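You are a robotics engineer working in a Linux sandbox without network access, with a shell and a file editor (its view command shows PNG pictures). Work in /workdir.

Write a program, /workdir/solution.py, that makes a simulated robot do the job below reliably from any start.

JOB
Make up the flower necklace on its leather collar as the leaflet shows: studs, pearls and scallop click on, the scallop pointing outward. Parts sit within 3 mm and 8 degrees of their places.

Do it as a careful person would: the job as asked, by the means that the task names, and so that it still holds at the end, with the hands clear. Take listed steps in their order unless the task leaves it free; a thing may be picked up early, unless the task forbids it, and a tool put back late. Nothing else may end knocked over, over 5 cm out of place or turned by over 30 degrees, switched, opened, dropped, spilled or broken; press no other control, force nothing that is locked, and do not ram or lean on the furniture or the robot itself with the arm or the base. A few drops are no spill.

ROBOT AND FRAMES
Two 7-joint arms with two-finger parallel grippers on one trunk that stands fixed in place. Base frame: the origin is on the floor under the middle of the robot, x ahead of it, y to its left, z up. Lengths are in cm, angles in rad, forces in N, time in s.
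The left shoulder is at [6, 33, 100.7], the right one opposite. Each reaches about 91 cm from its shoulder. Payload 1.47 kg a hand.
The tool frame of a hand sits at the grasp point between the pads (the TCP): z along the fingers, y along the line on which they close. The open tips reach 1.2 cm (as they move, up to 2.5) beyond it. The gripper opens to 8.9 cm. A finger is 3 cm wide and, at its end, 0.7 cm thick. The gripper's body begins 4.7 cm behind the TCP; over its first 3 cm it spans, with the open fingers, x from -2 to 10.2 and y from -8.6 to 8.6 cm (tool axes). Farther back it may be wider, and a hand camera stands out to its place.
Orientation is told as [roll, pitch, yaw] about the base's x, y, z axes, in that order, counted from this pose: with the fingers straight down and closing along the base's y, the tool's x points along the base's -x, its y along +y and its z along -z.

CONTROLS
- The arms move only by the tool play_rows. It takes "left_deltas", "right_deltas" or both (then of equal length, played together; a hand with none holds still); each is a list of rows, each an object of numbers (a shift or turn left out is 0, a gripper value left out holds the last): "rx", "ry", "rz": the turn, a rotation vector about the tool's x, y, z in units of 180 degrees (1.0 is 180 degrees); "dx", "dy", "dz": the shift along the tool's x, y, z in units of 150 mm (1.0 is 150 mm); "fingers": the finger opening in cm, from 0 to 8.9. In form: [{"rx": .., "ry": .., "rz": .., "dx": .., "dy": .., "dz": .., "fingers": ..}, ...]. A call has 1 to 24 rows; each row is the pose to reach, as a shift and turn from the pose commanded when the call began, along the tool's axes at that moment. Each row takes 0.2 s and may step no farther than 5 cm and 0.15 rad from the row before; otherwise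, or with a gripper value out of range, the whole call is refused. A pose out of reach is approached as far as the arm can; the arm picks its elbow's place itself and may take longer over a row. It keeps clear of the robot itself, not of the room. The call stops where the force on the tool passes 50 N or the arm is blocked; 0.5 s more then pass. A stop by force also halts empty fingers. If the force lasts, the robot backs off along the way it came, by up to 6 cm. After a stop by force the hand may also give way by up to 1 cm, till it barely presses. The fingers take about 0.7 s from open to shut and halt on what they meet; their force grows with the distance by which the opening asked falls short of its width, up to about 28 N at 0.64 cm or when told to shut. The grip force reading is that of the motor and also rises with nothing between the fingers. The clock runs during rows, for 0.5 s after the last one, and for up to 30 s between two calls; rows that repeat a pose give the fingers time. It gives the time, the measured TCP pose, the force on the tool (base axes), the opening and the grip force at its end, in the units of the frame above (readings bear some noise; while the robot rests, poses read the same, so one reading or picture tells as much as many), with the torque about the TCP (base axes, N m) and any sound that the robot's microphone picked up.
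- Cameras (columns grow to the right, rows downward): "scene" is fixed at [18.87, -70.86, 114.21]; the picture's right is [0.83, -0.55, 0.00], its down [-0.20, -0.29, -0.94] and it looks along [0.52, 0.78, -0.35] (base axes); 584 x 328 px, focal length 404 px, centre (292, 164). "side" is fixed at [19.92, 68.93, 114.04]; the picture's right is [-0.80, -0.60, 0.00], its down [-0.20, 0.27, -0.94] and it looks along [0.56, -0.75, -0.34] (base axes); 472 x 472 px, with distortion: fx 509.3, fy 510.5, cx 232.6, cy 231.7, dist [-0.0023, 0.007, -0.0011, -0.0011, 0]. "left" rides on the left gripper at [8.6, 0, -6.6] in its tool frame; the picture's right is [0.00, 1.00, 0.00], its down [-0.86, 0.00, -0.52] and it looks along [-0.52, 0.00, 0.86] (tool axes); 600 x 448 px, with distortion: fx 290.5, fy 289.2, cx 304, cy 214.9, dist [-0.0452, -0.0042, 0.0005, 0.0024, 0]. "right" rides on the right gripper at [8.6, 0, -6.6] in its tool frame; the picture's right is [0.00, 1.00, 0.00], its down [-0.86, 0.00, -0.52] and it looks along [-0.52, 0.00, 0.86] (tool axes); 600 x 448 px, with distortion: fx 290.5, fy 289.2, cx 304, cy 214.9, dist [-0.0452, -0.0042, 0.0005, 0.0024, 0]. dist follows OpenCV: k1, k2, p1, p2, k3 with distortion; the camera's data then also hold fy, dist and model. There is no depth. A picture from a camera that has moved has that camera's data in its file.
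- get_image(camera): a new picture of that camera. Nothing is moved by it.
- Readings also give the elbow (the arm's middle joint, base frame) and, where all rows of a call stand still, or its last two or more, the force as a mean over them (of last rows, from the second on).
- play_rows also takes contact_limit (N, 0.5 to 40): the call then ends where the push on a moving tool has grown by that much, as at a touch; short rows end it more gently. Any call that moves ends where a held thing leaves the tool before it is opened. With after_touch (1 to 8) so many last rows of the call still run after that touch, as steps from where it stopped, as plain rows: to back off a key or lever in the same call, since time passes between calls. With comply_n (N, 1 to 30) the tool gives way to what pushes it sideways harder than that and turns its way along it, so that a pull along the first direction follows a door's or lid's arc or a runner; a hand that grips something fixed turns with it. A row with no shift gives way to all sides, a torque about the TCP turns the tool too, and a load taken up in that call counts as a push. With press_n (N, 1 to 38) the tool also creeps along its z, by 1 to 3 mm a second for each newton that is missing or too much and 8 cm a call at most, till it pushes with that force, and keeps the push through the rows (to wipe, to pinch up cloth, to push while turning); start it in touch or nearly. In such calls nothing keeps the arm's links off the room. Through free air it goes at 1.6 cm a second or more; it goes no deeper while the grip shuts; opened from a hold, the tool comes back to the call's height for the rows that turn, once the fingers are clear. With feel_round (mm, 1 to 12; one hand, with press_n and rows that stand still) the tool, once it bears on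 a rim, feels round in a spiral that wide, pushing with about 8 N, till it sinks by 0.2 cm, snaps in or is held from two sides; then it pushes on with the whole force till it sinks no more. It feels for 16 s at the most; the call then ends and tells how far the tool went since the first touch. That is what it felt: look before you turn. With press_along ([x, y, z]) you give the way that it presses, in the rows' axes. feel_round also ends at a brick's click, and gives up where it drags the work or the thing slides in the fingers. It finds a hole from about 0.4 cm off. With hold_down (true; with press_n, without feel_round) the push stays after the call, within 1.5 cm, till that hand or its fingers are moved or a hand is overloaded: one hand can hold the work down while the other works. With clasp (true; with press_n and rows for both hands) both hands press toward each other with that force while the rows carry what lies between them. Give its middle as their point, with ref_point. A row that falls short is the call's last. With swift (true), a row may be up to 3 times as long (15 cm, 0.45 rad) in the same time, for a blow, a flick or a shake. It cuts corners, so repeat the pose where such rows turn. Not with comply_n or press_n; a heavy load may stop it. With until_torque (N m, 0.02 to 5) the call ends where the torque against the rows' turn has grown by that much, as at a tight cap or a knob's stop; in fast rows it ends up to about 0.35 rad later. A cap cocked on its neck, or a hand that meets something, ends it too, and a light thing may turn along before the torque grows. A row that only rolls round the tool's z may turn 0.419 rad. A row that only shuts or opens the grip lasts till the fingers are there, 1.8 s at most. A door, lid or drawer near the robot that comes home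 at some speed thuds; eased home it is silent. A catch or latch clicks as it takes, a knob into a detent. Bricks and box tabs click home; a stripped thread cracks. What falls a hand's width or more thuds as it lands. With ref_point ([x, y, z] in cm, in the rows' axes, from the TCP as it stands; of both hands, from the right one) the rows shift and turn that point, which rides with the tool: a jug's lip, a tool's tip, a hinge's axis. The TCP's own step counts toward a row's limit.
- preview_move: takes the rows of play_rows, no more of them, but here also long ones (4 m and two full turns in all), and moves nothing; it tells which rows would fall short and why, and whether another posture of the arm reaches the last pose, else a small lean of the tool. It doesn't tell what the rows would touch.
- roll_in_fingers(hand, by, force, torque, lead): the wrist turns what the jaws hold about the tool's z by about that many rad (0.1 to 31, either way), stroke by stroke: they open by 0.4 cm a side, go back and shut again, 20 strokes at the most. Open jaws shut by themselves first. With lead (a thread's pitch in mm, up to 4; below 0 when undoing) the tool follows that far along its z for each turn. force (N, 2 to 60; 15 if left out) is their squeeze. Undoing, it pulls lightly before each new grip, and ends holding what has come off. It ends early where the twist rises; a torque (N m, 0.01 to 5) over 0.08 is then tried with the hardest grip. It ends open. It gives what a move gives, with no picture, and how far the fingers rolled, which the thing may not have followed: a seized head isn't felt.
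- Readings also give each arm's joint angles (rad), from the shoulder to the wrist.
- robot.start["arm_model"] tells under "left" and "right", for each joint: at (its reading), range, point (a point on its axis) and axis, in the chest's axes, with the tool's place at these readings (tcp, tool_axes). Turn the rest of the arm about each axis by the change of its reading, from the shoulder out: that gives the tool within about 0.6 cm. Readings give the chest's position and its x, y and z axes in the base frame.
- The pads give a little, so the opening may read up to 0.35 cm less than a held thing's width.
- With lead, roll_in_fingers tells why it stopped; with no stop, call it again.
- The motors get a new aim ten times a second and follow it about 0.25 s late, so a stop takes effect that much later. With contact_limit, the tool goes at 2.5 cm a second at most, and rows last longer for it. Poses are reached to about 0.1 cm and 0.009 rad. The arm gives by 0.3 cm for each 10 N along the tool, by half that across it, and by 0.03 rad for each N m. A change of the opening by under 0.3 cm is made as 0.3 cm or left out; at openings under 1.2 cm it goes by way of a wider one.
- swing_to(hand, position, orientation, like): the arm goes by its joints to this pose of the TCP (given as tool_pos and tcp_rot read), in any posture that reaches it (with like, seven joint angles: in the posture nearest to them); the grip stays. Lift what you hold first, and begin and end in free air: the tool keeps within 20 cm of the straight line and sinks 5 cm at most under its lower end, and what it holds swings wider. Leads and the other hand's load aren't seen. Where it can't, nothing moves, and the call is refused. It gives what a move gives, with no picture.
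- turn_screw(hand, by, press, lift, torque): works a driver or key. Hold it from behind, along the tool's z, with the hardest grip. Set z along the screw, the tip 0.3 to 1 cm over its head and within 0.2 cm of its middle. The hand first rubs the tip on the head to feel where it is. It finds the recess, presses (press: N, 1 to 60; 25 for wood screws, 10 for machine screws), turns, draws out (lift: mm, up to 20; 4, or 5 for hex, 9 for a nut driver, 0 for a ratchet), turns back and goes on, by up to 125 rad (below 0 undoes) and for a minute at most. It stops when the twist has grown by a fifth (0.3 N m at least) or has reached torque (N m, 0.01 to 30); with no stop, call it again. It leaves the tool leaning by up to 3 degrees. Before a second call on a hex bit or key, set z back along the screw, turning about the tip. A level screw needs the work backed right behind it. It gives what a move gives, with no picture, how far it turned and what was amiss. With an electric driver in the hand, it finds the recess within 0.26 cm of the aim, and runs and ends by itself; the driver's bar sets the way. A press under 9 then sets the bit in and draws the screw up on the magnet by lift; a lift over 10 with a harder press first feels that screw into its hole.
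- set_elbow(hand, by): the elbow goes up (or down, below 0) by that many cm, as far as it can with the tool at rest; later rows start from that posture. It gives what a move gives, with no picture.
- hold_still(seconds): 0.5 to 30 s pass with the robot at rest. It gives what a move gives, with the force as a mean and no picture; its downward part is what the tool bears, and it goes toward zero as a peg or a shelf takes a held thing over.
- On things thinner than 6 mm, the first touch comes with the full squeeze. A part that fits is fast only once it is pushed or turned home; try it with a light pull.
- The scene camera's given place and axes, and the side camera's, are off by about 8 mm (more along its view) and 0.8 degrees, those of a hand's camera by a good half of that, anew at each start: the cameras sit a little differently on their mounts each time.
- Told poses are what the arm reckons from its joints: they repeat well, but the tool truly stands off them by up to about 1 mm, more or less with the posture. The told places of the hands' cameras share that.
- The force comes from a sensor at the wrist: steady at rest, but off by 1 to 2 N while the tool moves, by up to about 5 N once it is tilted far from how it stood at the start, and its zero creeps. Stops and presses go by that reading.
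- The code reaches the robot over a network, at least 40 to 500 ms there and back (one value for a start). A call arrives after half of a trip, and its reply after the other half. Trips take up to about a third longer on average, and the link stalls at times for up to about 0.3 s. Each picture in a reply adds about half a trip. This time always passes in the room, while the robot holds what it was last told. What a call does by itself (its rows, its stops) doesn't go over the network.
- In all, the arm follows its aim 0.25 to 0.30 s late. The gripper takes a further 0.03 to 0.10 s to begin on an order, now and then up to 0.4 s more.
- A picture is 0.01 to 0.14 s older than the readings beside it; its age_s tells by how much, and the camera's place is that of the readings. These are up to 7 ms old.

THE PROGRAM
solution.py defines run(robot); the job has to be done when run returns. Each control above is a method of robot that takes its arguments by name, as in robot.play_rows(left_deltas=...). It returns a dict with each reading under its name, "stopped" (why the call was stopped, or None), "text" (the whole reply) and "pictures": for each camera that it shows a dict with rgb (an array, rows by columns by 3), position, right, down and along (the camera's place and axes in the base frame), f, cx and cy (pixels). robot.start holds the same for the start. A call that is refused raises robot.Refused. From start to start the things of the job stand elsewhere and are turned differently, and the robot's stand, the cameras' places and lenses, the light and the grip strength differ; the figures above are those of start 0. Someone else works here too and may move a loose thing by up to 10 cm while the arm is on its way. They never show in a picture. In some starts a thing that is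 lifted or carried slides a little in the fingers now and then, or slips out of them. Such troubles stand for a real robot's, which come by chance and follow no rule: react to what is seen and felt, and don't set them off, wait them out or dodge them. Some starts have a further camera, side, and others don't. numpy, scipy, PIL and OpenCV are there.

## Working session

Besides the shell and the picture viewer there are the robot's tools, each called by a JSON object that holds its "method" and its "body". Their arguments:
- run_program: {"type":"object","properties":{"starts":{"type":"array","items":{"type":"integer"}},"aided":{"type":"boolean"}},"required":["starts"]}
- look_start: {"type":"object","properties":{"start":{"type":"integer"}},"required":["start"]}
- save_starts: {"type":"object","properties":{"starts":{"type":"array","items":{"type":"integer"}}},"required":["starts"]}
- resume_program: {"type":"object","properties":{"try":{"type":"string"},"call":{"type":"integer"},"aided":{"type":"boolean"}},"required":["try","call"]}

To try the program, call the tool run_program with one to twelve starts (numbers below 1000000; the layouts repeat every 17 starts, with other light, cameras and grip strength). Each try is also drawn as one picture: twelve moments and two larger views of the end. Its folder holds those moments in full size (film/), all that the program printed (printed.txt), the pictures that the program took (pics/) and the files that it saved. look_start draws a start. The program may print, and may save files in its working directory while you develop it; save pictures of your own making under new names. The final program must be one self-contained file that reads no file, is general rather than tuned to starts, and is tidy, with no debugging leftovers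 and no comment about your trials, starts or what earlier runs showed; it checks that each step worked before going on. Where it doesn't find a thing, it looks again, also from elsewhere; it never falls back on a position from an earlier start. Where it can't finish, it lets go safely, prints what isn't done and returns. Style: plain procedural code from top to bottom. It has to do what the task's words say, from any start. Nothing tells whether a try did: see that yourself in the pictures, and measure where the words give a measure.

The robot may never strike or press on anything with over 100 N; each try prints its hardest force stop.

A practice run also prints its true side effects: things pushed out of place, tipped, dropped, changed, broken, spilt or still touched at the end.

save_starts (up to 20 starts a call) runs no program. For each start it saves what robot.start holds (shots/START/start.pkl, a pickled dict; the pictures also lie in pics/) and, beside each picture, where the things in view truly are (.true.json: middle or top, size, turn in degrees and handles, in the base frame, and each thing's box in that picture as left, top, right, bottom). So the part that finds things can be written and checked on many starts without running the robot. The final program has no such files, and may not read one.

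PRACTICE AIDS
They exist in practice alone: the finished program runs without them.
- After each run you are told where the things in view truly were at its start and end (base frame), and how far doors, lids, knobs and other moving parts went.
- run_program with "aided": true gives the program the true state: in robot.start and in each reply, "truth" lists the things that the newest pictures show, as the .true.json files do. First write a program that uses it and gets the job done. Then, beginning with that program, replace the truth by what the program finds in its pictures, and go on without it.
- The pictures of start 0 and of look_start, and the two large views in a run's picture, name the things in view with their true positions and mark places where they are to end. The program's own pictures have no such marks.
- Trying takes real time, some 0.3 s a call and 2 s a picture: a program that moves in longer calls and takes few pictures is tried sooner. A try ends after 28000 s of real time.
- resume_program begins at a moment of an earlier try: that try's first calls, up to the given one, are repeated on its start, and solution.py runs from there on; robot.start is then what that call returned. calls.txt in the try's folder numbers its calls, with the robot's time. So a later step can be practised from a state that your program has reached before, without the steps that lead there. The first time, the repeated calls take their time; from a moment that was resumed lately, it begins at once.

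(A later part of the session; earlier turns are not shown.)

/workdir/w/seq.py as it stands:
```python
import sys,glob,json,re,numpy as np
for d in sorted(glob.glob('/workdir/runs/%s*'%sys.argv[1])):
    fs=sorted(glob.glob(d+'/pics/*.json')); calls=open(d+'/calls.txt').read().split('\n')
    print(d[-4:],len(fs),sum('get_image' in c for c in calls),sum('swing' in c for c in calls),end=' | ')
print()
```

{"method": "run_program", "body": {"starts": [3125,3126,3127,3128,3129,3130,3131,3132,3133,3134,3135,3136]}}

```text
start 3125: the program ran to its end; ended at 743 s after 431 calls; force stops 0; side effects: none; picture: runs/029_start3125/film.png
truly, at the start (base frame, cm): resin flower middle [67.5, 26.7, 75.2], turned -100.0 degrees; resin flower middle [76.7, -32.8, 75.2], turned -97.0 degrees; resin flower middle [59.4, 21.7, 75.2], turned -66.0 degrees; resin flower middle [75.5, 31.8, 75.2], turned -49.0 degrees; resin flower middle [58.7, -38.7, 75.2], turned -46.0 degrees; turquoise stud middle [61.7, 34.3, 75.5], turned -100.0 degrees; turquoise stud middle [66.3, 20.4, 75.5], turned -100.0 degrees; turquoise stud middle [64.0, -27.1, 75.5], turned -114.0 degrees; turquoise stud middle [67.7, -35.8, 75.5], turned -114.0 degrees; turquoise stud middle [74.1, -38.7, 75.5], turned -114.0 degrees; pearl middle [60.6, 28.0, 75.4], turned -100.0 degrees; pearl middle [68.6, 33.0, 75.4], turned -100.0 degrees; pearl middle [73.2, 19.2, 75.4], turned -100.0 degrees; pearl middle [61.3, -32.9, 75.4], turned -114.0 degrees; pearl middle [70.4, -30.0, 75.4], turned -114.0 degrees; pearl middle [71.5, -44.5, 75.4], turned -114.0 degrees
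truly, at the end (base frame, cm): resin flower middle [67.4, -3.1, 76.0], turned -89.0 degrees; resin flower middle [69.3, -8.0, 76.0], turned -89.0 degrees; resin flower middle [69.2, 1.9, 76.0], turned -88.0 degrees; resin flower middle [73.5, 4.6, 76.0], turned -89.0 degrees; resin flower middle [73.7, -10.7, 76.0], turned 31.0 degrees; turquoise stud middle [69.2, 1.9, 77.2], turned -132.0 degrees; turquoise stud middle [73.5, 4.6, 77.2], turned -107.0 degrees; turquoise stud middle [67.5, -3.1, 77.2], turned -98.0 degrees; turquoise stud middle [69.3, -8.0, 77.2], turned -89.0 degrees; turquoise stud middle [73.7, -10.6, 77.2], turned -93.0 degrees; pearl middle [69.8, 5.4, 76.3], turned -32.0 degrees; pearl middle [76.8, 3.9, 76.3], turned -160.0 degrees; pearl middle [65.0, 0.5, 76.3], turned -137.0 degrees; pearl middle [65.1, -6.7, 76.3], turned -59.0 degrees; pearl middle [70.0, -11.6, 76.3], turned -172.0 degrees; pearl middle [77.0, -9.8, 76.3], turned -46.0 degrees
The necklace is made up.

start 3126: the program ran to its end; ended at 908 s after 423 calls; force stops 0; side effects: none; picture: runs/029_start3126/film.png
truly, at the start (base frame, cm): resin flower middle [73.5, 29.1, 75.2], turned -65.0 degrees; resin flower middle [75.7, -27.2, 75.2], turned -54.0 degrees; resin flower middle [69.9, 20.3, 75.2], turned -31.0 degrees; resin flower middle [77.2, 37.8, 75.2], turned -14.0 degrees; resin flower middle [66.5, -43.8, 75.2], turned -3.0 degrees; turquoise stud middle [64.5, 31.9, 75.5], turned -65.0 degrees; turquoise stud middle [76.2, 23.3, 75.5], turned -65.0 degrees; turquoise stud middle [62.4, -31.7, 75.5], turned -71.0 degrees; turquoise stud middle [71.1, -35.5, 75.5], turned -71.0 degrees; turquoise stud middle [77.7,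 -33.3, 75.5], turned -71.0 degrees; pearl middle [67.2, 26.1, 75.4], turned -65.0 degrees; pearl middle [70.8, 34.9, 75.4], turned -65.0 degrees; pearl middle [82.6, 26.2, 75.4], turned -65.0 degrees; pearl middle [64.4, -37.8, 75.4], turned -71.0 degrees; pearl middle [69.0, -29.4, 75.4], turned -71.0 degrees; pearl middle [79.8, -39.3, 75.4], turned -71.0 degrees
truly, at the end (base frame, cm): resin flower middle [67.4, -2.8, 76.0], turned -91.0 degrees; resin flower middle [69.1, -7.8, 76.0], turned -31.0 degrees; resin flower middle [69.3, 2.1, 76.0], turned -91.0 degrees; resin flower middle [73.7, 4.6, 76.0], turned -91.0 degrees; resin flower middle [73.4, -10.6, 76.0], turned 88.0 degrees; turquoise stud middle [69.3, 2.0, 77.2], turned -89.0 degrees; turquoise stud middle [73.7, 4.6, 77.2], turned -80.0 degrees; turquoise stud middle [69.0, -7.8, 77.2], turned -50.0 degrees; turquoise stud middle [73.3, -10.6, 77.2], turned -49.0 degrees; turquoise stud middle [67.4, -2.8, 77.2], turned -43.0 degrees; pearl middle [65.0, 0.8, 76.3], turned -113.0 degrees; pearl middle [70.0, 5.6, 76.3], turned -7.0 degrees; pearl middle [77.0, 3.8, 76.3], turned -119.0 degrees; pearl middle [69.6, -11.4, 76.3], turned -126.0 degrees; pearl middle [64.8, -6.4, 76.3], turned -21.0 degrees; pearl middle [76.6, -9.9, 76.3], turned -7.0 degrees
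The necklace is made up.

start 3127: the program ran to its end; ended at 768 s after 425 calls; force stops 0; side effects: none; picture: runs/029_start3127/film.png
truly, at the start (base frame, cm): resin flower middle [66.5, 27.4, 75.2], turned -105.0 degrees; resin flower middle [72.8, -27.4, 75.2], turned -57.0 degrees; resin flower middle [58.1, 23.0, 75.2], turned -71.0 degrees; resin flower middle [75.0, 31.7, 75.2], turned -54.0 degrees; resin flower middle [62.9, -43.5, 75.2], turned -6.0 degrees; turquoise stud middle [61.4, 35.3, 75.5], turned -105.0 degrees; turquoise stud middle [64.9, 21.2, 75.5], turned -105.0 degrees; turquoise stud middle [59.4, -31.2, 75.5], turned -74.0 degrees; turquoise stud middle [67.9, -35.5, 75.5], turned -74.0 degrees; turquoise stud middle [74.6, -33.5, 75.5], turned -74.0 degrees; pearl middle [59.8, 29.2, 75.4], turned -105.0 degrees; pearl middle [68.2, 33.5, 75.4], turned -105.0 degrees; pearl middle [71.7, 19.4, 75.4], turned -105.0 degrees; pearl middle [61.1, -37.4, 75.4], turned -74.0 degrees; pearl middle [66.1, -29.3, 75.4], turned -74.0 degrees; pearl middle [76.3, -39.7, 75.4], turned -74.0 degrees
truly, at the end (base frame, cm): resin flower middle [67.5, -3.0, 76.0], turned -91.0 degrees; resin flower middle [69.2, -7.9, 76.0], turned -31.0 degrees; resin flower middle [69.3, 2.0, 76.0], turned -151.0 degrees; resin flower middle [73.7, 4.5, 76.0], turned -90.0 degrees; resin flower middle [73.5, -10.7, 76.0], turned 89.0 degrees; turquoise stud middle [69.3, 1.9, 77.2], turned -131.0 degrees; turquoise stud middle [73.7, 4.5, 77.2], turned -113.0 degrees; turquoise stud middle [67.5, -3.0, 77.2], turned -45.0 degrees; turquoise stud middle [69.2, -7.9, 77.2], turned -51.0 degrees; turquoise stud middle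 [73.5, -10.7, 77.2], turned -57.0 degrees; pearl middle [70.0, 5.5, 76.3], turned -42.0 degrees; pearl middle [77.0, 3.7, 76.3], turned -168.0 degrees; pearl middle [65.1, 0.6, 76.3], turned -149.0 degrees; pearl middle [76.8, -10.0, 76.3], turned -8.0 degrees; pearl middle [69.8, -11.5, 76.3], turned -128.0 degrees; scallop pendant middle [62.4, -2.9, 76.1], turned -92.0 degrees
The necklace is made up.

start 3128: the program ran to its end; ended at 735 s after 429 calls; force stops 0; side effects: none; picture: runs/029_start3128/film.png
truly, at the start (base frame, cm): resin flower middle [66.4, 28.0, 75.2], turned -97.0 degrees; resin flower middle [72.3, -23.7, 75.2], turned -68.0 degrees; resin flower middle [58.6, 22.6, 75.2], turned -63.0 degrees; resin flower middle [74.1, 33.4, 75.2], turned -46.0 degrees; resin flower middle [59.5, -37.7, 75.2], turned -17.0 degrees; turquoise stud middle [60.2, 35.3, 75.5], turned -97.0 degrees; turquoise stud middle [65.5, 21.7, 75.5], turned -97.0 degrees; turquoise stud middle [58.4, -25.0, 75.5], turned -85.0 degrees; turquoise stud middle [65.9, -30.7, 75.5], turned -85.0 degrees; turquoise stud middle [72.9, -30.1, 75.5], turned -85.0 degrees; pearl middle [59.4, 28.9, 75.4], turned -97.0 degrees; pearl middle [67.2, 34.3, 75.4], turned -97.0 degrees; pearl middle [72.5, 20.7, 75.4], turned -97.0 degrees; pearl middle [59.0, -31.3, 75.4], turned -85.0 degrees; pearl middle [65.4, -24.3, 75.4], turned -85.0 degrees; pearl middle [73.5, -36.5, 75.4], turned -85.0 degrees
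truly, at the end (base frame, cm): resin flower middle [67.3, -3.0, 76.0], turned -90.0 degrees; resin flower middle [69.1, -7.9, 76.0], turned -90.0 degrees; resin flower middle [69.1, 2.0, 76.0], turned -90.0 degrees; resin flower middle [73.5, 4.6, 76.0], turned -90.0 degrees; resin flower middle [73.4, -10.6, 76.0], turned 30.0 degrees; turquoise stud middle [69.1, 2.0, 77.2], turned -120.0 degrees; turquoise stud middle [73.4, 4.6, 77.2], turned -111.0 degrees; turquoise stud middle [67.3, -2.9, 77.2], turned -63.0 degrees; turquoise stud middle [69.1, -7.9, 77.2], turned -57.0 degrees; turquoise stud middle [73.4, -10.6, 77.2], turned -69.0 degrees; pearl middle [64.9, 0.7, 76.3], turned -143.0 degrees; pearl middle [69.8, 5.5, 76.3], turned -38.0 degrees; pearl middle [76.8, 3.9, 76.3], turned -151.0 degrees; pearl middle [64.8, -6.5, 76.3], turned -33.0 degrees; pearl middle [76.7, -9.8, 76.3], turned -32.0 degrees; pearl middle [69.7, -11.4, 76.3], turned -144.0 degrees
The necklace is made up.

start 3129: the program ran to its end; ended at 775 s after 427 calls; force stops 0; side effects: none; picture: runs/029_start3129/film.png
truly, at the start (base frame, cm): resin flower middle [68.7, 25.4, 75.2], turned -101.0 degrees; resin flower middle [76.0, -26.5, 75.2], turned -51.0 degrees; resin flower middle [60.6, 20.5, 75.2], turned -67.0 degrees; resin flower middle [76.8, 30.3, 75.2], turned -50.0 degrees; resin flower middle [67.9, -43.6, 75.2], turned 0.0 degrees; turquoise stud middle [63.1, 33.1, 75.5], turned -101.0 degrees; turquoise stud middle [67.5, 19.2, 75.5], turned -101.0 degrees; turquoise stud middle [63.0, -31.8, 75.5], turned -68.0 degrees; turquoise stud middle [71.9, -35.0, 75.5], turned -68.0 degrees; turquoise stud middle [78.4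, -32.4, 75.5], turned -68.0 degrees; pearl middle [61.9, 26.8, 75.4], turned -101.0 degrees; pearl middle [70.0, 31.7, 75.4], turned -101.0 degrees; pearl middle [74.3, 17.8, 75.4], turned -101.0 degrees; pearl middle [65.5, -37.7, 75.4], turned -68.0 degrees; pearl middle [69.5, -29.1, 75.4], turned -68.0 degrees; pearl middle [80.8, -38.3, 75.4], turned -68.0 degrees
truly, at the end (base frame, cm): resin flower middle [67.5, -3.0, 76.0], turned -90.0 degrees; resin flower middle [69.3, -8.0, 76.0], turned -30.0 degrees; resin flower middle [69.3, 1.9, 76.0], turned -90.0 degrees; resin flower middle [73.7, 4.6, 76.0], turned -90.0 degrees; resin flower middle [73.6, -10.7, 76.0], turned 89.0 degrees; turquoise stud middle [73.6, 4.5, 77.2], turned -128.0 degrees; turquoise stud middle [69.3, 1.9, 77.2], turned -108.0 degrees; turquoise stud middle [69.3, -8.0, 77.2], turned -46.0 degrees; turquoise stud middle [73.6, -10.7, 77.2], turned -53.0 degrees; turquoise stud middle [67.5, -3.1, 77.2], turned -46.0 degrees; pearl middle [69.9, 5.4, 76.3], turned -34.0 degrees; pearl middle [76.9, 3.8, 76.3], turned -162.0 degrees; pearl middle [65.0, 0.5, 76.3], turned -139.0 degrees; pearl middle [69.9, -11.6, 76.3], turned -122.0 degrees; pearl middle [65.0, -6.6, 76.3], turned -15.0 degrees; pearl middle [76.9, -9.9, 76.3], turned -1.0 degrees
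The necklace is made up.

start 3130: the program ran to its end; ended at 830 s after 429 calls; force stops 0; side effects: none; picture: runs/029_start3130/film.png
truly, at the start (base frame, cm): resin flower middle [68.6, 27.7, 75.2], turned -90.0 degrees; resin flower middle [76.9, -26.1, 75.2], turned -67.0 degrees; resin flower middle [61.6, 21.2, 75.2], turned -56.0 degrees; resin flower middle [75.5, 34.1, 75.2], turned -39.0 degrees; resin flower middle [64.4, -40.3, 75.2], turned -16.0 degrees; turquoise stud middle [61.5, 34.0, 75.5], turned -90.0 degrees; turquoise stud middle [68.6, 21.3, 75.5], turned -90.0 degrees; turquoise stud middle [63.0, -27.6, 75.5], turned -84.0 degrees; turquoise stud middle [70.7, -33.2, 75.5], turned -84.0 degrees; turquoise stud middle [77.6, -32.4, 75.5], turned -84.0 degrees; pearl middle [61.6, 27.6, 75.4], turned -90.0 degrees; pearl middle [68.5, 34.1, 75.4], turned -90.0 degrees; pearl middle [75.6, 21.3, 75.4], turned -90.0 degrees; pearl middle [63.7, -33.9, 75.4], turned -84.0 degrees; pearl middle [70.0, -26.8, 75.4], turned -84.0 degrees; pearl middle [78.3, -38.8, 75.4], turned -84.0 degrees
truly, at the end (base frame, cm): resin flower middle [67.5, -3.0, 76.0], turned -90.0 degrees; resin flower middle [69.3, -7.9, 76.0], turned -90.0 degrees; resin flower middle [69.3, 2.0, 76.0], turned -90.0 degrees; resin flower middle [73.7, 4.6, 76.0], turned -89.0 degrees; resin flower middle [73.6, -10.6, 76.0], turned 30.0 degrees; turquoise stud middle [69.3, 2.0, 77.2], turned -113.0 degrees; turquoise stud middle [73.6, 4.6, 77.2], turned -106.0 degrees; turquoise stud middle [69.3, -7.9, 77.2], turned -70.0 degrees; turquoise stud middle [73.6, -10.6, 77.2], turned -66.0 degrees; turquoise stud middle [67.5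, -3.0, 77.2], turned -61.0 degrees; pearl middle [65.1, 0.6, 76.3], turned -136.0 degrees; pearl middle [69.9, 5.5, 76.3], turned -30.0 degrees; pearl middle [76.9, 3.8, 76.3], turned -142.0 degrees; pearl middle [65.0, -6.5, 76.3], turned -27.0 degrees; pearl middle [76.9, -9.8, 76.3], turned -32.0 degrees; pearl middle [69.9, -11.5, 76.3], turned -138.0 degrees
The necklace is made up.

start 3131: the program ran to its end; ended at 843 s after 420 calls; force stops 0; side effects: none; picture: runs/029_start3131/film.png
truly, at the start (base frame, cm): resin flower middle [75.9, 24.4, 75.2], turned -88.0 degrees; resin flower middle [77.6, -28.3, 75.2], turned -90.0 degrees; resin flower middle [69.1, 17.8, 75.2], turned -54.0 degrees; resin flower middle [82.6, 31.1, 75.2], turned -37.0 degrees; resin flower middle [60.6, -36.6, 75.2], turned -39.0 degrees; turquoise stud middle [68.6, 30.6, 75.5], turned -88.0 degrees; turquoise stud middle [76.1, 18.1, 75.5], turned -88.0 degrees; turquoise stud middle [64.2, -24.3, 75.5], turned -107.0 degrees; turquoise stud middle [69.1, -32.5, 75.5], turned -107.0 degrees; turquoise stud middle [75.8, -34.5, 75.5], turned -107.0 degrees; pearl middle [68.9, 24.2, 75.4], turned -88.0 degrees; pearl middle [75.6, 30.8, 75.4], turned -88.0 degrees; pearl middle [83.1, 18.3, 75.4], turned -88.0 degrees; pearl middle [62.4, -30.5, 75.4], turned -107.0 degrees; pearl middle [70.9, -26.3, 75.4], turned -107.0 degrees; pearl middle [74.0, -40.6, 75.4], turned -107.0 degrees
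truly, at the end (base frame, cm): resin flower middle [67.4, -3.0, 76.0], turned -91.0 degrees; resin flower middle [69.2, -7.9, 76.0], turned -91.0 degrees; resin flower middle [69.3, 1.9, 76.0], turned -90.0 degrees; resin flower middle [73.7, 4.6, 76.0], turned -90.0 degrees; resin flower middle [73.4, -10.7, 76.0], turned 31.0 degrees; turquoise stud middle [73.6, 4.6, 77.2], turned -108.0 degrees; turquoise stud middle [69.3, 1.9, 77.2], turned -96.0 degrees; turquoise stud middle [67.4, -3.0, 77.2], turned -84.0 degrees; turquoise stud middle [69.2, -7.9, 77.2], turned -85.0 degrees; turquoise stud middle [73.5, -10.7, 77.2], turned -94.0 degrees; pearl middle [70.0, 5.5, 76.3], turned -16.0 degrees; pearl middle [76.9, 3.8, 76.3], turned -147.0 degrees; pearl middle [65.0, 0.6, 76.3], turned -114.0 degrees; pearl middle [64.9, -6.5, 76.3], turned -60.0 degrees; pearl middle [76.8, -9.9, 76.3], turned -54.0 degrees; pearl middle [69.7, -11.5, 76.3], turned -167.0 degrees
The necklace is made up.

start 3132: the program ran to its end; ended at 708 s after 427 calls; force stops 0; side effects: none; picture: runs/029_start3132/film.png
truly, at the start (base frame, cm): resin flower middle [67.7, 25.8, 75.2], turned -92.0 degrees; resin flower middle [73.5, -25.3, 75.2], turned -80.0 degrees; resin flower middle [60.5, 19.7, 75.2], turned -58.0 degrees; resin flower middle [75.0, 31.9, 75.2], turned -41.0 degrees; resin flower middle [58.1, -36.4, 75.2], turned -29.0 degrees; turquoise stud middle [61.0, 32.5, 75.5], turned -92.0 degrees; turquoise stud middle [67.5, 19.4, 75.5], turned -92.0 degrees; turquoise stud middle [59.6, -23.7, 75.5], turned -97.0 degrees; turquoise stud middle [65.8, -30.8, 75.5], turned -97.0 degrees; turquoise stud middle [72.7,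 -31.7, 75.5], turned -97.0 degrees; pearl middle [60.8, 26.1, 75.4], turned -92.0 degrees; pearl middle [68.0, 32.2, 75.4], turned -92.0 degrees; pearl middle [74.5, 19.1, 75.4], turned -92.0 degrees; pearl middle [58.8, -30.0, 75.4], turned -97.0 degrees; pearl middle [66.5, -24.5, 75.4], turned -97.0 degrees; pearl middle [72.0, -38.0, 75.4], turned -97.0 degrees
truly, at the end (base frame, cm): resin flower middle [67.3, -3.0, 76.0], turned -91.0 degrees; resin flower middle [69.0, -7.9, 76.0], turned -91.0 degrees; resin flower middle [69.2, 1.9, 76.0], turned -91.0 degrees; resin flower middle [73.5, 4.5, 76.0], turned -91.0 degrees; resin flower middle [73.2, -10.7, 76.0], turned 31.0 degrees; turquoise stud middle [69.2, 1.9, 77.2], turned -116.0 degrees; turquoise stud middle [73.5, 4.5, 77.2], turned -100.0 degrees; turquoise stud middle [67.3, -3.0, 77.2], turned -79.0 degrees; turquoise stud middle [69.0, -7.9, 77.2], turned -78.0 degrees; turquoise stud middle [73.3, -10.7, 77.2], turned -84.0 degrees; pearl middle [69.9, 5.5, 76.3], turned -23.0 degrees; pearl middle [76.8, 3.7, 76.3], turned -152.0 degrees; pearl middle [64.9, 0.7, 76.3], turned -131.0 degrees; pearl middle [64.8, -6.5, 76.3], turned -47.0 degrees; pearl middle [76.6, -10.0, 76.3], turned -50.0 degrees; pearl middle [69.5, -11.5, 76.3], turned -150.0 degrees
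The necklace is made up.

start 3133: the program ran to its end; ended at 746 s after 430 calls; force stops 0; side effects: none; picture: runs/029_start3133/film.png
truly, at the start (base frame, cm): resin flower middle [75.9, 26.6, 75.2], turned -92.0 degrees; resin flower middle [73.2, -25.1, 75.2], turned -62.0 degrees; resin flower middle [68.7, 20.4, 75.2], turned -58.0 degrees; resin flower middle [83.1, 32.8, 75.2], turned -41.0 degrees; resin flower middle [61.9, -40.3, 75.2], turned -11.0 degrees; turquoise stud middle [69.1, 33.2, 75.5], turned -92.0 degrees; turquoise stud middle [75.7, 20.2, 75.5], turned -92.0 degrees; turquoise stud middle [59.5, -27.7, 75.5], turned -79.0 degrees; turquoise stud middle [67.5, -32.7, 75.5], turned -79.0 degrees; turquoise stud middle [74.4, -31.4, 75.5], turned -79.0 degrees; pearl middle [68.9, 26.8, 75.4], turned -92.0 degrees; pearl middle [76.1, 33.0, 75.4], turned -92.0 degrees; pearl middle [82.7, 20.0, 75.4], turned -92.0 degrees; pearl middle [60.7, -34.0, 75.4], turned -79.0 degrees; pearl middle [66.3, -26.4, 75.4], turned -79.0 degrees; pearl middle [75.6, -37.6, 75.4], turned -79.0 degrees
truly, at the end (base frame, cm): resin flower middle [67.3, -3.1, 76.0], turned -90.0 degrees; resin flower middle [69.1, -8.0, 76.0], turned -90.0 degrees; resin flower middle [69.2, 1.9, 76.0], turned -90.0 degrees; resin flower middle [73.5, 4.5, 76.0], turned -90.0 degrees; resin flower middle [73.5, -10.8, 76.0], turned 30.0 degrees; turquoise stud middle [73.5, 4.5, 77.2], turned -114.0 degrees; turquoise stud middle [69.1, 1.8, 77.2], turned -107.0 degrees; turquoise stud middle [67.3, -3.1, 77.2], turned -65.0 degrees; turquoise stud middle [69.1, -8.0, 77.2], turned -56.0 degrees; turquoise stud middle [73.4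, -10.7, 77.2], turned -63.0 degrees; pearl middle [69.8, 5.4, 76.3], turned -24.0 degrees; pearl middle [76.8, 3.7, 76.3], turned -143.0 degrees; pearl middle [64.9, 0.5, 76.3], turned -130.0 degrees; pearl middle [64.9, -6.7, 76.3], turned -26.0 degrees; pearl middle [76.8, -10.0, 76.3], turned -27.0 degrees; pearl middle [69.7, -11.6, 76.3], turned -127.0 degrees
The necklace is made up.

start 3134: the program ran to its end; ended at 870 s after 420 calls; force stops 0; side effects: none; picture: runs/029_start3134/film.png
truly, at the start (base frame, cm): resin flower middle [66.6, 27.3, 75.2], turned -80.0 degrees; resin flower middle [80.2, -28.1, 75.2], turned -89.0 degrees; resin flower middle [60.8, 19.8, 75.2], turned -46.0 degrees; resin flower middle [72.4, 34.8, 75.2], turned -29.0 degrees; resin flower middle [63.2, -36.4, 75.2], turned -38.0 degrees; turquoise stud middle [58.6, 32.4, 75.5], turned -80.0 degrees; turquoise stud middle [67.7, 21.0, 75.5], turned -80.0 degrees; turquoise stud middle [66.8, -24.1, 75.5], turned -106.0 degrees; turquoise stud middle [71.7, -32.3, 75.5], turned -106.0 degrees; turquoise stud middle [78.5, -34.2, 75.5], turned -106.0 degrees; pearl middle [59.7, 26.1, 75.4], turned -80.0 degrees; pearl middle [65.5, 33.6, 75.4], turned -80.0 degrees; pearl middle [74.6, 22.1, 75.4], turned -80.0 degrees; pearl middle [65.0, -30.3, 75.4], turned -106.0 degrees; pearl middle [73.5, -26.1, 75.4], turned -106.0 degrees; pearl middle [76.7, -40.4, 75.4], turned -106.0 degrees
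truly, at the end (base frame, cm): resin flower middle [67.5, -3.0, 76.0], turned -89.0 degrees; resin flower middle [69.3, -8.0, 76.0], turned -89.0 degrees; resin flower middle [69.2, 1.9, 76.0], turned -89.0 degrees; resin flower middle [73.5, 4.6, 76.0], turned -89.0 degrees; resin flower middle [73.6, -10.6, 76.0], turned 32.0 degrees; turquoise stud middle [69.2, 1.9, 77.2], turned -110.0 degrees; turquoise stud middle [73.5, 4.6, 77.2], turned -95.0 degrees; turquoise stud middle [69.3, -8.0, 77.2], turned -91.0 degrees; turquoise stud middle [73.6, -10.6, 77.2], turned -91.0 degrees; turquoise stud middle [67.4, -3.0, 77.2], turned -87.0 degrees; pearl middle [64.9, 0.5, 76.3], turned -125.0 degrees; pearl middle [69.8, 5.5, 76.3], turned -12.0 degrees; pearl middle [76.8, 3.9, 76.3], turned -132.0 degrees; pearl middle [65.0, -6.7, 76.3], turned -54.0 degrees; pearl middle [76.9, -9.8, 76.3], turned -53.0 degrees; pearl middle [69.9, -11.5, 76.3], turned -159.0 degrees
The necklace is made up.

start 3135: the program ran to its end; ended at 719 s after 423 calls; force stops 0; side effects: none; picture: runs/029_start3135/film.png
truly, at the start (base frame, cm): resin flower middle [69.8, 24.4, 75.2], turned -98.0 degrees; resin flower middle [77.0, -27.3, 75.2], turned -59.0 degrees; resin flower middle [62.1, 19.0, 75.2], turned -64.0 degrees; resin flower middle [77.6, 29.8, 75.2], turned -47.0 degrees; resin flower middle [66.6, -43.2, 75.2], turned -8.0 degrees; turquoise stud middle [63.8, 31.7, 75.5], turned -98.0 degrees; turquoise stud middle [69.0, 18.1, 75.5], turned -98.0 degrees; turquoise stud middle [63.5, -30.8, 75.5], turned -76.0 degrees; turquoise stud middle [71.8, -35.3, 75.5], turned -76.0 degrees; turquoise stud middle [78.6, -33.5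, 75.5], turned -76.0 degrees; pearl middle [62.9, 25.3, 75.4], turned -98.0 degrees; pearl middle [70.7, 30.8, 75.4], turned -98.0 degrees; pearl middle [75.9, 17.1, 75.4], turned -98.0 degrees; pearl middle [65.0, -37.0, 75.4], turned -76.0 degrees; pearl middle [70.3, -29.1, 75.4], turned -76.0 degrees; pearl middle [80.2, -39.8, 75.4], turned -76.0 degrees
truly, at the end (base frame, cm): resin flower middle [67.4, -3.0, 76.0], turned -90.0 degrees; resin flower middle [69.2, -7.9, 76.0], turned -30.0 degrees; resin flower middle [69.3, 1.9, 76.0], turned -90.0 degrees; resin flower middle [73.7, 4.5, 76.0], turned -90.0 degrees; resin flower middle [73.5, -10.7, 76.0], turned 90.0 degrees; turquoise stud middle [73.6, 4.5, 77.2], turned -122.0 degrees; turquoise stud middle [69.3, 1.9, 77.2], turned -113.0 degrees; turquoise stud middle [69.2, -8.0, 77.2], turned -53.0 degrees; turquoise stud middle [73.5, -10.7, 77.2], turned -60.0 degrees; turquoise stud middle [67.4, -3.0, 77.2], turned -50.0 degrees; pearl middle [69.9, 5.5, 76.3], turned -33.0 degrees; pearl middle [76.9, 3.8, 76.3], turned -158.0 degrees; pearl middle [65.0, 0.6, 76.3], turned -123.0 degrees; pearl middle [65.0, -6.6, 76.3], turned -16.0 degrees; pearl middle [69.8, -11.5, 76.3], turned -128.0 degrees; pearl middle [76.8, -9.9, 76.3], turned -8.0 degrees
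The necklace is made up.

start 3136: the program ran to its end; ended at 805 s after 427 calls; force stops 0; side effects: none; picture: runs/029_start3136/film.png
truly, at the start (base frame, cm): resin flower middle [69.2, 24.9, 75.2], turned -90.0 degrees; resin flower middle [74.4, -26.4, 75.2], turned -77.0 degrees; resin flower middle [62.2, 18.5, 75.2], turned -56.0 degrees; resin flower middle [76.2, 31.3, 75.2], turned -39.0 degrees; resin flower middle [59.5, -38.2, 75.2], turned -26.0 degrees; turquoise stud middle [62.2, 31.3, 75.5], turned -90.0 degrees; turquoise stud middle [69.2, 18.5, 75.5], turned -90.0 degrees; turquoise stud middle [60.4, -25.4, 75.5], turned -94.0 degrees; turquoise stud middle [66.9, -32.3, 75.5], turned -94.0 degrees; turquoise stud middle [73.9, -32.8, 75.5], turned -94.0 degrees; pearl middle [62.2, 24.9, 75.4], turned -90.0 degrees; pearl middle [69.2, 31.3, 75.4], turned -90.0 degrees; pearl middle [76.2, 18.5, 75.4], turned -90.0 degrees; pearl middle [59.9, -31.8, 75.4], turned -94.0 degrees; pearl middle [67.4, -25.9, 75.4], turned -94.0 degrees; pearl middle [73.4, -39.2, 75.4], turned -94.0 degrees
truly, at the end (base frame, cm): resin flower middle [67.5, -3.0, 76.0], turned -90.0 degrees; resin flower middle [69.2, -7.9, 76.0], turned -90.0 degrees; resin flower middle [69.2, 1.9, 76.0], turned -90.0 degrees; resin flower middle [73.6, 4.6, 76.0], turned -89.0 degrees; resin flower middle [73.5, -10.6, 76.0], turned 33.0 degrees; turquoise stud middle [73.6, 4.6, 77.2], turned -113.0 degrees; turquoise stud middle [69.3, 1.9, 77.2], turned -98.0 degrees; turquoise stud middle [67.4, -3.0, 77.2], turned -84.0 degrees; turquoise stud middle [69.2, -8.0, 77.2], turned -72.0 degrees; turquoise stud middle [73.5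, -10.7, 77.2], turned -79.0 degrees; pearl middle [69.9, 5.5, 76.3], turned -23.0 degrees; pearl middle [76.9, 3.8, 76.3], turned -149.0 degrees; pearl middle [65.0, 0.6, 76.3], turned -129.0 degrees; pearl middle [65.0, -6.6, 76.3], turned -42.0 degrees; pearl middle [76.8, -9.9, 76.3], turned -42.0 degrees; pearl middle [69.8, -11.5, 76.3], turned -146.0 degrees
The necklace is made up.
```

```bash
cd /workdir; md5sum solution.py w/final_v4.py; cd w; python3 chk.py 029; python3 seq.py 029 | tail -60
```

```text
5f9490fc86168bc4e46b882a2c023c8c  solution.py
5f9490fc86168bc4e46b882a2c023c8c  w/final_v4.py
3125 red-cap 3.77 (3.82) fan-cap 2.10 angle -2.5
3126 red-cap 4.01 (3.82) fan-cap 2.17 angle -2.7
3127 red-cap 3.61 (3.82) fan-cap 2.00 angle -1.3
3128 red-cap 3.59 (3.82) fan-cap 2.00 angle 0.4
3129 red-cap 3.53 (3.82) fan-cap 1.96 angle -1.4
3130 red-cap 3.82 (3.82) fan-cap 2.08 angle 0.9
3131 red-cap 3.83 (3.82) fan-cap 2.11 angle -0.9
3132 red-cap 3.66 (3.82) fan-cap 2.03 angle -0.8
3133 red-cap 3.91 (3.82) fan-cap 2.18 angle -1.4
3134 red-cap 3.82 (3.82) fan-cap 2.08 angle -0.9
3135 red-cap 3.54 (3.82) fan-cap 2.01 angle -1.0
3136 red-cap 3.95 (3.82) fan-cap 2.15 angle -1.4
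3125 118 114 0 | 3126 114 110 0 | 3127 116 112 1 | 3128 117 113 1 | 3129 115 111 0 | 3130 113 109 0 | 3131 112 108 0 | 3132 116 112 1 | 3133 117 113 1 | 3134 113 109 1 | 3135 114 110 1 | 3136 115 111 0 | 
```

View /workdir/w/a.png

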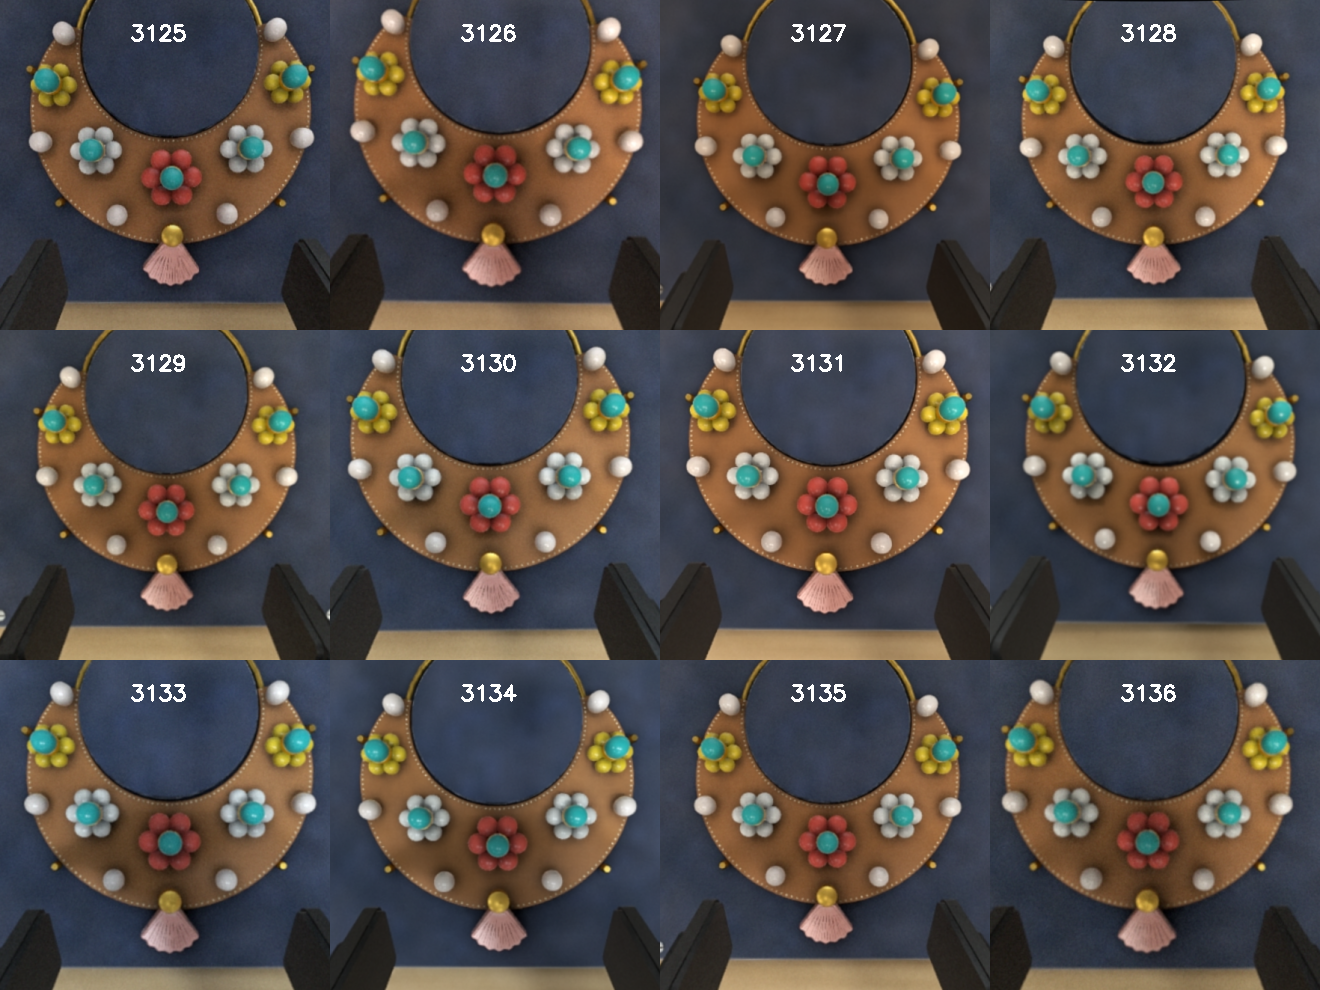

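```bash
cd /workdir/w; cat chk.py; echo ------; cat seq.py; echo ------; cat seq2.py; ls -d /workdir/*/029* 2>/dev/null | head -20
```

```text
from lib import *
import json
ims=[]
for d in sorted(glob.glob('/workdir/runs/%s*'%sys.argv[1])):
    best=None
    for f in sorted(glob.glob(d+'/pics/*right.png'))[-6:]:
        j=json.load(open(f[:-3]+'json'))
        if apart(j['position'],(68.3,-3))<2.5: best=(f,j)
    if not best: print(d,'no overview'); continue
    f,j=best; s=as_shot(dict(j,rgb=cv2.imread(f)[...,::-1]))
    g=level_grid([68.5,-3,76.2],11,0.05); im=sample(s['rgb'],project(s,g))
    t=np.log(cv2.GaussianBlur(im,(0,0),1.5)+8); lea=np.median(t[(abs(np.hypot(g[...,0]-72,g[...,1]+3)-7.3)<0.8)&(g[...,0]<70)],0); t=t-lea+np.log(LEATHER+8)
    warm,gold=t[...,0]-t[...,1],t[...,1]-t[...,2]
    def blob(m,near,r):
        m=m&(np.hypot(g[...,0]-near[0],g[...,1]-near[1])<r); m=cv2.morphologyEx(np.uint8(m),cv2.MORPH_CLOSE,np.ones((5,5)))
        n,l,st,_=cv2.connectedComponentsWithStats(m); k=1+st[1:,4].argmax(); c=cv2.findContours(np.uint8(l==k),0,1)[0][0]
        m=cv2.fillConvexPoly(np.zeros(l.shape,np.uint8),cv2.convexHull(c),1)>0; return g[m][:,:2].mean(0),m
    fan,m=blob((warm>0.12)&(gold<0.22)&(t[...,0]>np.log(95)),(61.7,-3),2.6)
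    cap,_=blob((gold>0.65)&(warm<0.45),(63.6,-3),1.6)
    red,_=blob((warm>0.62)&(gold<0.45),(67.4,-3),3)
    a=np.degrees(wrap(np.arctan2(*(fan-cap)[::-1])-np.arctan2(*(cap-red)[::-1])))
    print(d[-4:],'red-cap %.2f (3.82)'%apart(red,cap),'fan-cap %.2f'%apart(fan,cap),'angle %.1f'%a)
    im=np.ascontiguousarray(u8(im)[::-1,::-1]); im=cv2.resize(im,(330,330),interpolation=cv2.INTER_AREA); cv2.putText(im,d[-4:],(130,40),0,.7,(255,255,255),2); ims.append(im)
ims+=[ims[0]*0]*(-len(ims)%4)
cv2.imwrite('a.png',np.vstack([np.hstack(ims[i:i+4]) for i in range(0,len(ims),4)])[...,::-1])
------
import sys,glob,json,re,numpy as np
for d in sorted(glob.glob('/workdir/runs/%s*'%sys.argv[1])):
    fs=sorted(glob.glob(d+'/pics/*.json')); calls=open(d+'/calls.txt').read().split('\n')
    print(d[-4:],len(fs),sum('get_image' in c for c in calls),sum('swing' in c for c in calls),end=' | ')
print()
------
import sys,glob,json,re,numpy as np
for d in sys.argv[1:]:
    out=[]
    for f in sorted(glob.glob('/workdir/runs/%s/pics/*t.json'%d))[20:]:
        j=json.load(open(f)); p=j['position']; n=f.split('/')[-1]
        out.append('%s%s(%d,%d%s)'%(n[:3],n[4].upper(),round(p[0]),round(p[1]),'^' if p[2]>93 else ''))
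    print(d,' '.join(out)); print()
/workdir/runs/029_start3125
/workdir/runs/029_start3126
/workdir/runs/029_start3127
/workdir/runs/029_start3128
/workdir/runs/029_start3129
/workdir/runs/029_start3130
/workdir/runs/029_start3131
/workdir/runs/029_start3132
/workdir/runs/029_start3133
/workdir/runs/029_start3134
/workdir/runs/029_start3135
/workdir/runs/029_start3136
```

```bash
cd /workdir/runs; for d in 029_start*; do echo "$d: $(wc -l < $d/calls.txt) calls | $(cat $d/printed.txt | tr '\n' ' ')"; done; ls 029_start3125; sed -n 1,60p 029_start3125/calls.txt | cut -c1-220; cd ../w; python3 seq2.py 029_start3125 029_start3127 029_start3128 029_start3133
```

```text
029_start3125: 431 calls | The necklace is made up. 
029_start3126: 423 calls | The necklace is made up. 
029_start3127: 425 calls | The necklace is made up. 
029_start3128: 429 calls | The necklace is made up. 
029_start3129: 427 calls | The necklace is made up. 
029_start3130: 429 calls | The necklace is made up. 
029_start3131: 420 calls | The necklace is made up. 
029_start3132: 427 calls | The necklace is made up. 
029_start3133: 430 calls | The necklace is made up. 
029_start3134: 420 calls | The necklace is made up. 
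029_start3135: 423 calls | The necklace is made up. 
029_start3136: 427 calls | The necklace is made up. 
calls.txt
film
film.png
pics
printed.txt
solution.py
1 1.0 s play_rows
2 6.3 s play_rows
3 7.7 s play_rows
4 8.7 s play_rows
5 13.9 s play_rows
6 15.3 s play_rows
7 15.4 s get_image
8 16.1 s get_image
9 20.9 s play_rows
10 21.2 s get_image
11 26.5 s play_rows
12 26.6 s get_image
13 30.7 s play_rows
14 30.8 s get_image
15 33.0 s play_rows
16 33.1 s get_image
17 36.5 s play_rows
18 36.6 s get_image
19 40.4 s play_rows
20 40.5 s get_image
21 42.7 s play_rows
22 42.8 s get_image
23 46.5 s play_rows
24 46.6 s get_image
25 49.1 s play_rows
26 49.2 s get_image
27 50.6 s play_rows
28 52.4 s play_rows
29 57.4 s play_rows
30 57.5 s get_image
31 62.8 s play_rows
32 62.9 s get_image
33 67.0 s play_rows
34 67.3 s get_image
35 69.4 s play_rows
36 69.5 s get_image
37 72.9 s play_rows
38 73.0 s get_image
39 76.7 s play_rows
40 76.8 s get_image
41 78.9 s play_rows
42 79.0 s get_image
43 84.1 s play_rows
44 84.2 s get_image
45 86.6 s play_rows
46 86.7 s get_image
47 88.7 s play_rows
48 88.8 s get_image
49 91.1 s play_rows
50 91.2 s get_image
51 92.8 s play_rows
52 96.1 s play_rows
53 97.1 s play_rows
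54 98.1 s play_rows
55 99.5 s play_rows
56 99.6 s get_image
57 101.0 s play_rows
58 104.2 s play_rows
59 105.2 s play_rows
60 105.3 s get_image
029_start3125 061L(76,32^) 064L(81,30) 071L(81,30) 076L(76,0) 078L(76,-1) 083L(76,-1) 086L(60,22^) 088L(65,18) 095L(65,18) 100L(72,-4) 105L(72,-4) 107L(68,27^) 110L(74,25) 117L(74,25) 121L(74,-4) 126L(74,-4) 131R(77,-33^) 133R(83,-33) 135R(77,-33^) 138R(71,-34^) 140R(76,-34) 147R(76,-35) 151R(74,-8) 156R(74,-8) 158R(59,-39^) 160R(64,-40) 167R(64,-40) 172R(76,-5) 176R(76,-5) 179R(69,-3^) 181R(74,-39^) 183R(80,-39) 190R(80,-39) 194R(79,-9) 199R(79,-9) 205R(68,-36^) 208R(74,-36) 214R(74,-36) 218R(75,-6) 223R(75,-6) 232L(66,20^) 234L(72,19) 240L(72,19) 245L(79,2) 249L(79,2) 256L(62,34^) 258L(68,34) 264L(68,34) 268L(75,-1) 273L(75,-1) 282R(64,-27^) 284R(70,-26) 290R(70,-26) 294R(73,-1) 299R(73,-1) 307L(69,33^) 309L(72,33) 316L(72,33) 320L(78,1) 322L(78,1) 326L(78,1) 333L(61,28^) 335L(67,27) 341L(67,27) 346L(73,11) 350L(73,11) 356L(73,19^) 359L(79,18) 365L(79,18) 369L(69,-4) 373L(69,-4) 382R(61,-33^) 384R(68,-33) 390R(68,-33) 394R(69,-2) 399R(69,-2) 405R(70,-30^) 407R(76,-30) 413R(77,-30) 418R(73,-17) 422R(73,-17) 428R(71,-44^) 430R(78,-45) 437R(78,-45) 441R(80,-4) 445R(80,-4) 451R(66,-42^) 453R(70,-44) 460R(70,-44) 464R(68,-3) 466R(68,-3) 470R(68,-3) 477R(69,-3^) 480R(69,-3^)

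029_start3127 061L(75,32^) 063L(80,29) 070L(80,29) 075L(76,-1) 080L(76,-1) 083L(58,23^) 085L(64,25) 092L(64,25) 097L(72,-4) 102L(72,-4) 104L(67,27^) 107L(73,25) 114L(73,25) 118L(74,-4) 123L(74,-4) 128R(73,-27^) 130R(79,-30) 137R(79,-30) 141R(76,-7) 146R(76,-7) 148R(63,-44^) 150R(68,-47) 157R(68,-47) 162R(76,-6) 166R(77,-5) 169R(69,-3^) 171R(75,-33^) 173R(81,-33) 180R(81,-34) 184R(79,-9) 189R(79,-9) 196R(68,-35^) 198R(74,-35) 204R(74,-36) 209R(75,-6) 213R(75,-6) 222L(65,21^) 224L(71,20) 231L(71,20) 235L(79,2) 239L(79,2) 246L(61,35^) 248L(68,35) 255L(68,35) 259L(75,-1) 261L(75,0) 265L(75,-1) 274R(59,-31^) 276R(66,-31) 283R(65,-31) 287R(73,0) 291R(73,0) 300L(68,33^) 302L(71,33) 308L(71,34) 313L(78,1) 317L(78,1) 323L(60,29^) 326L(66,28) 332L(66,28) 336L(73,11) 338L(73,11) 342L(73,11) 349L(72,19^) 351L(78,18) 357L(77,18) 362L(69,-4) 366L(69,-4) 374R(66,-29^) 376R(72,-29) 383R(72,-29) 387R(69,-2) 391R(69,-2) 398R(76,-40^) 400R(82,-41) 406R(82,-41) 410R(73,-17) 412R(73,-17) 416R(73,-17) 423R(61,-37^) 425R(67,-38) 431R(67,-38) 435R(80,-5) 437R(80,-5) 442R(80,-5) 448R(71,-41^) 450R(75,-40) 456R(75,-40) 460R(68,-3) 465R(68,-3) 471R(69,-3^) 473R(69,-3^)

029_start3128 059L(74,34^) 062L(80,32) 064L(74,34^) 067L(72,26^) 069L(78,25) 076L(77,25) 081L(76,0) 086L(76,0) 089L(59,23^) 091L(64,19) 098L(64,19) 103L(73,-4) 108L(73,-4) 110L(66,28^) 113L(73,26) 120L(73,26) 124L(74,-4) 129L(74,-4) 134R(72,-23^) 136R(77,-22) 143R(77,-21) 147R(74,-8) 152R(74,-8) 154R(60,-37^) 156R(65,-36) 163R(65,-36) 167R(77,-5) 172R(77,-5) 174R(69,-3^) 176R(73,-30^) 179R(79,-30) 185R(79,-30) 190R(79,-9) 194R(79,-9) 201R(66,-30^) 203R(72,-31) 210R(72,-31) 214R(75,-5) 219R(75,-5) 228L(66,22^) 230L(72,21) 236L(72,21) 240L(79,2) 242L(79,2) 247L(79,2) 253L(60,35^) 256L(66,35) 262L(67,35) 266L(75,0) 271L(75,0) 279R(58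,-25^) 282R(65,-24) 288R(65,-24) 292R(73,0) 296R(73,0) 305L(73,21^) 307L(76,20) 314L(76,21) 318L(78,1) 320L(78,1) 324L(78,1) 331L(67,34^) 333L(73,34) 339L(73,35) 343L(73,11) 345L(73,11) 350L(73,11) 356L(59,29^) 358L(66,28) 365L(66,28) 369L(69,-4) 373L(69,-4) 382R(59,-31^) 384R(65,-31) 390R(65,-31) 394R(69,-2) 398R(69,-1) 405R(74,-36^) 407R(80,-36) 413R(80,-36) 417R(73,-17) 422R(73,-17) 428R(65,-24^) 430R(72,-23) 436R(71,-23) 440R(80,-4) 445R(80,-4) 451R(68,-37^) 453R(72,-36) 459R(72,-37) 464R(68,-3) 468R(68,-3) 475R(69,-3^) 477R(68,-3^)

029_start3133 059L(83,33^) 062L(89,32) 069L(89,32) 074L(77,0) 076L(76,-1) 081L(76,-1) 084L(69,20^) 086L(75,17) 093L(75,17) 098L(72,-4) 103L(72,-4) 105L(76,27^) 108L(83,26) 115L(83,25) 119L(74,-4) 124L(74,-4) 129R(73,-25^) 131R(78,-23) 138R(78,-23) 142R(74,-8) 145R(74,-8) 149R(74,-8) 152R(62,-40^) 154R(68,-38) 160R(68,-38) 165R(77,-5) 170R(77,-5) 172R(69,-3^) 174R(75,-31^) 177R(81,-31) 183R(81,-31) 188R(80,-9) 192R(80,-9) 199R(68,-33^) 201R(74,-33) 208R(74,-33) 212R(75,-5) 217R(75,-5) 226L(69,33^) 228L(76,33) 234L(75,33) 239L(79,2) 243L(79,2) 250L(76,20^) 252L(82,19) 258L(82,19) 262L(75,0) 267L(75,0) 276R(59,-28^) 278R(66,-27) 284R(66,-27) 288R(73,-1) 293R(73,-1) 301L(76,33^) 304L(70,30^) 306L(72,23) 309L(72,37) 311L(73,29) 318L(74,29) 322L(79,0) 324L(79,0) 328L(79,0) 335L(69,27^) 337L(75,26) 343L(75,26) 347L(73,11) 352L(73,11) 358L(83,20^) 360L(88,19) 366L(88,19) 371L(69,-4) 375L(69,-3) 383R(61,-34^) 386R(67,-34) 392R(67,-34) 396R(69,-2) 400R(69,-2) 407R(76,-38^) 409R(82,-38) 415R(82,-38) 419R(73,-17) 423R(73,-17) 430R(67,-26^) 432R(73,-26) 438R(73,-25) 442R(80,-4) 446R(80,-4) 453R(70,-39^) 455R(74,-38) 461R(74,-38) 465R(68,-3) 469R(68,-3) 477R(69,-3^) 479R(69,-3^)
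```

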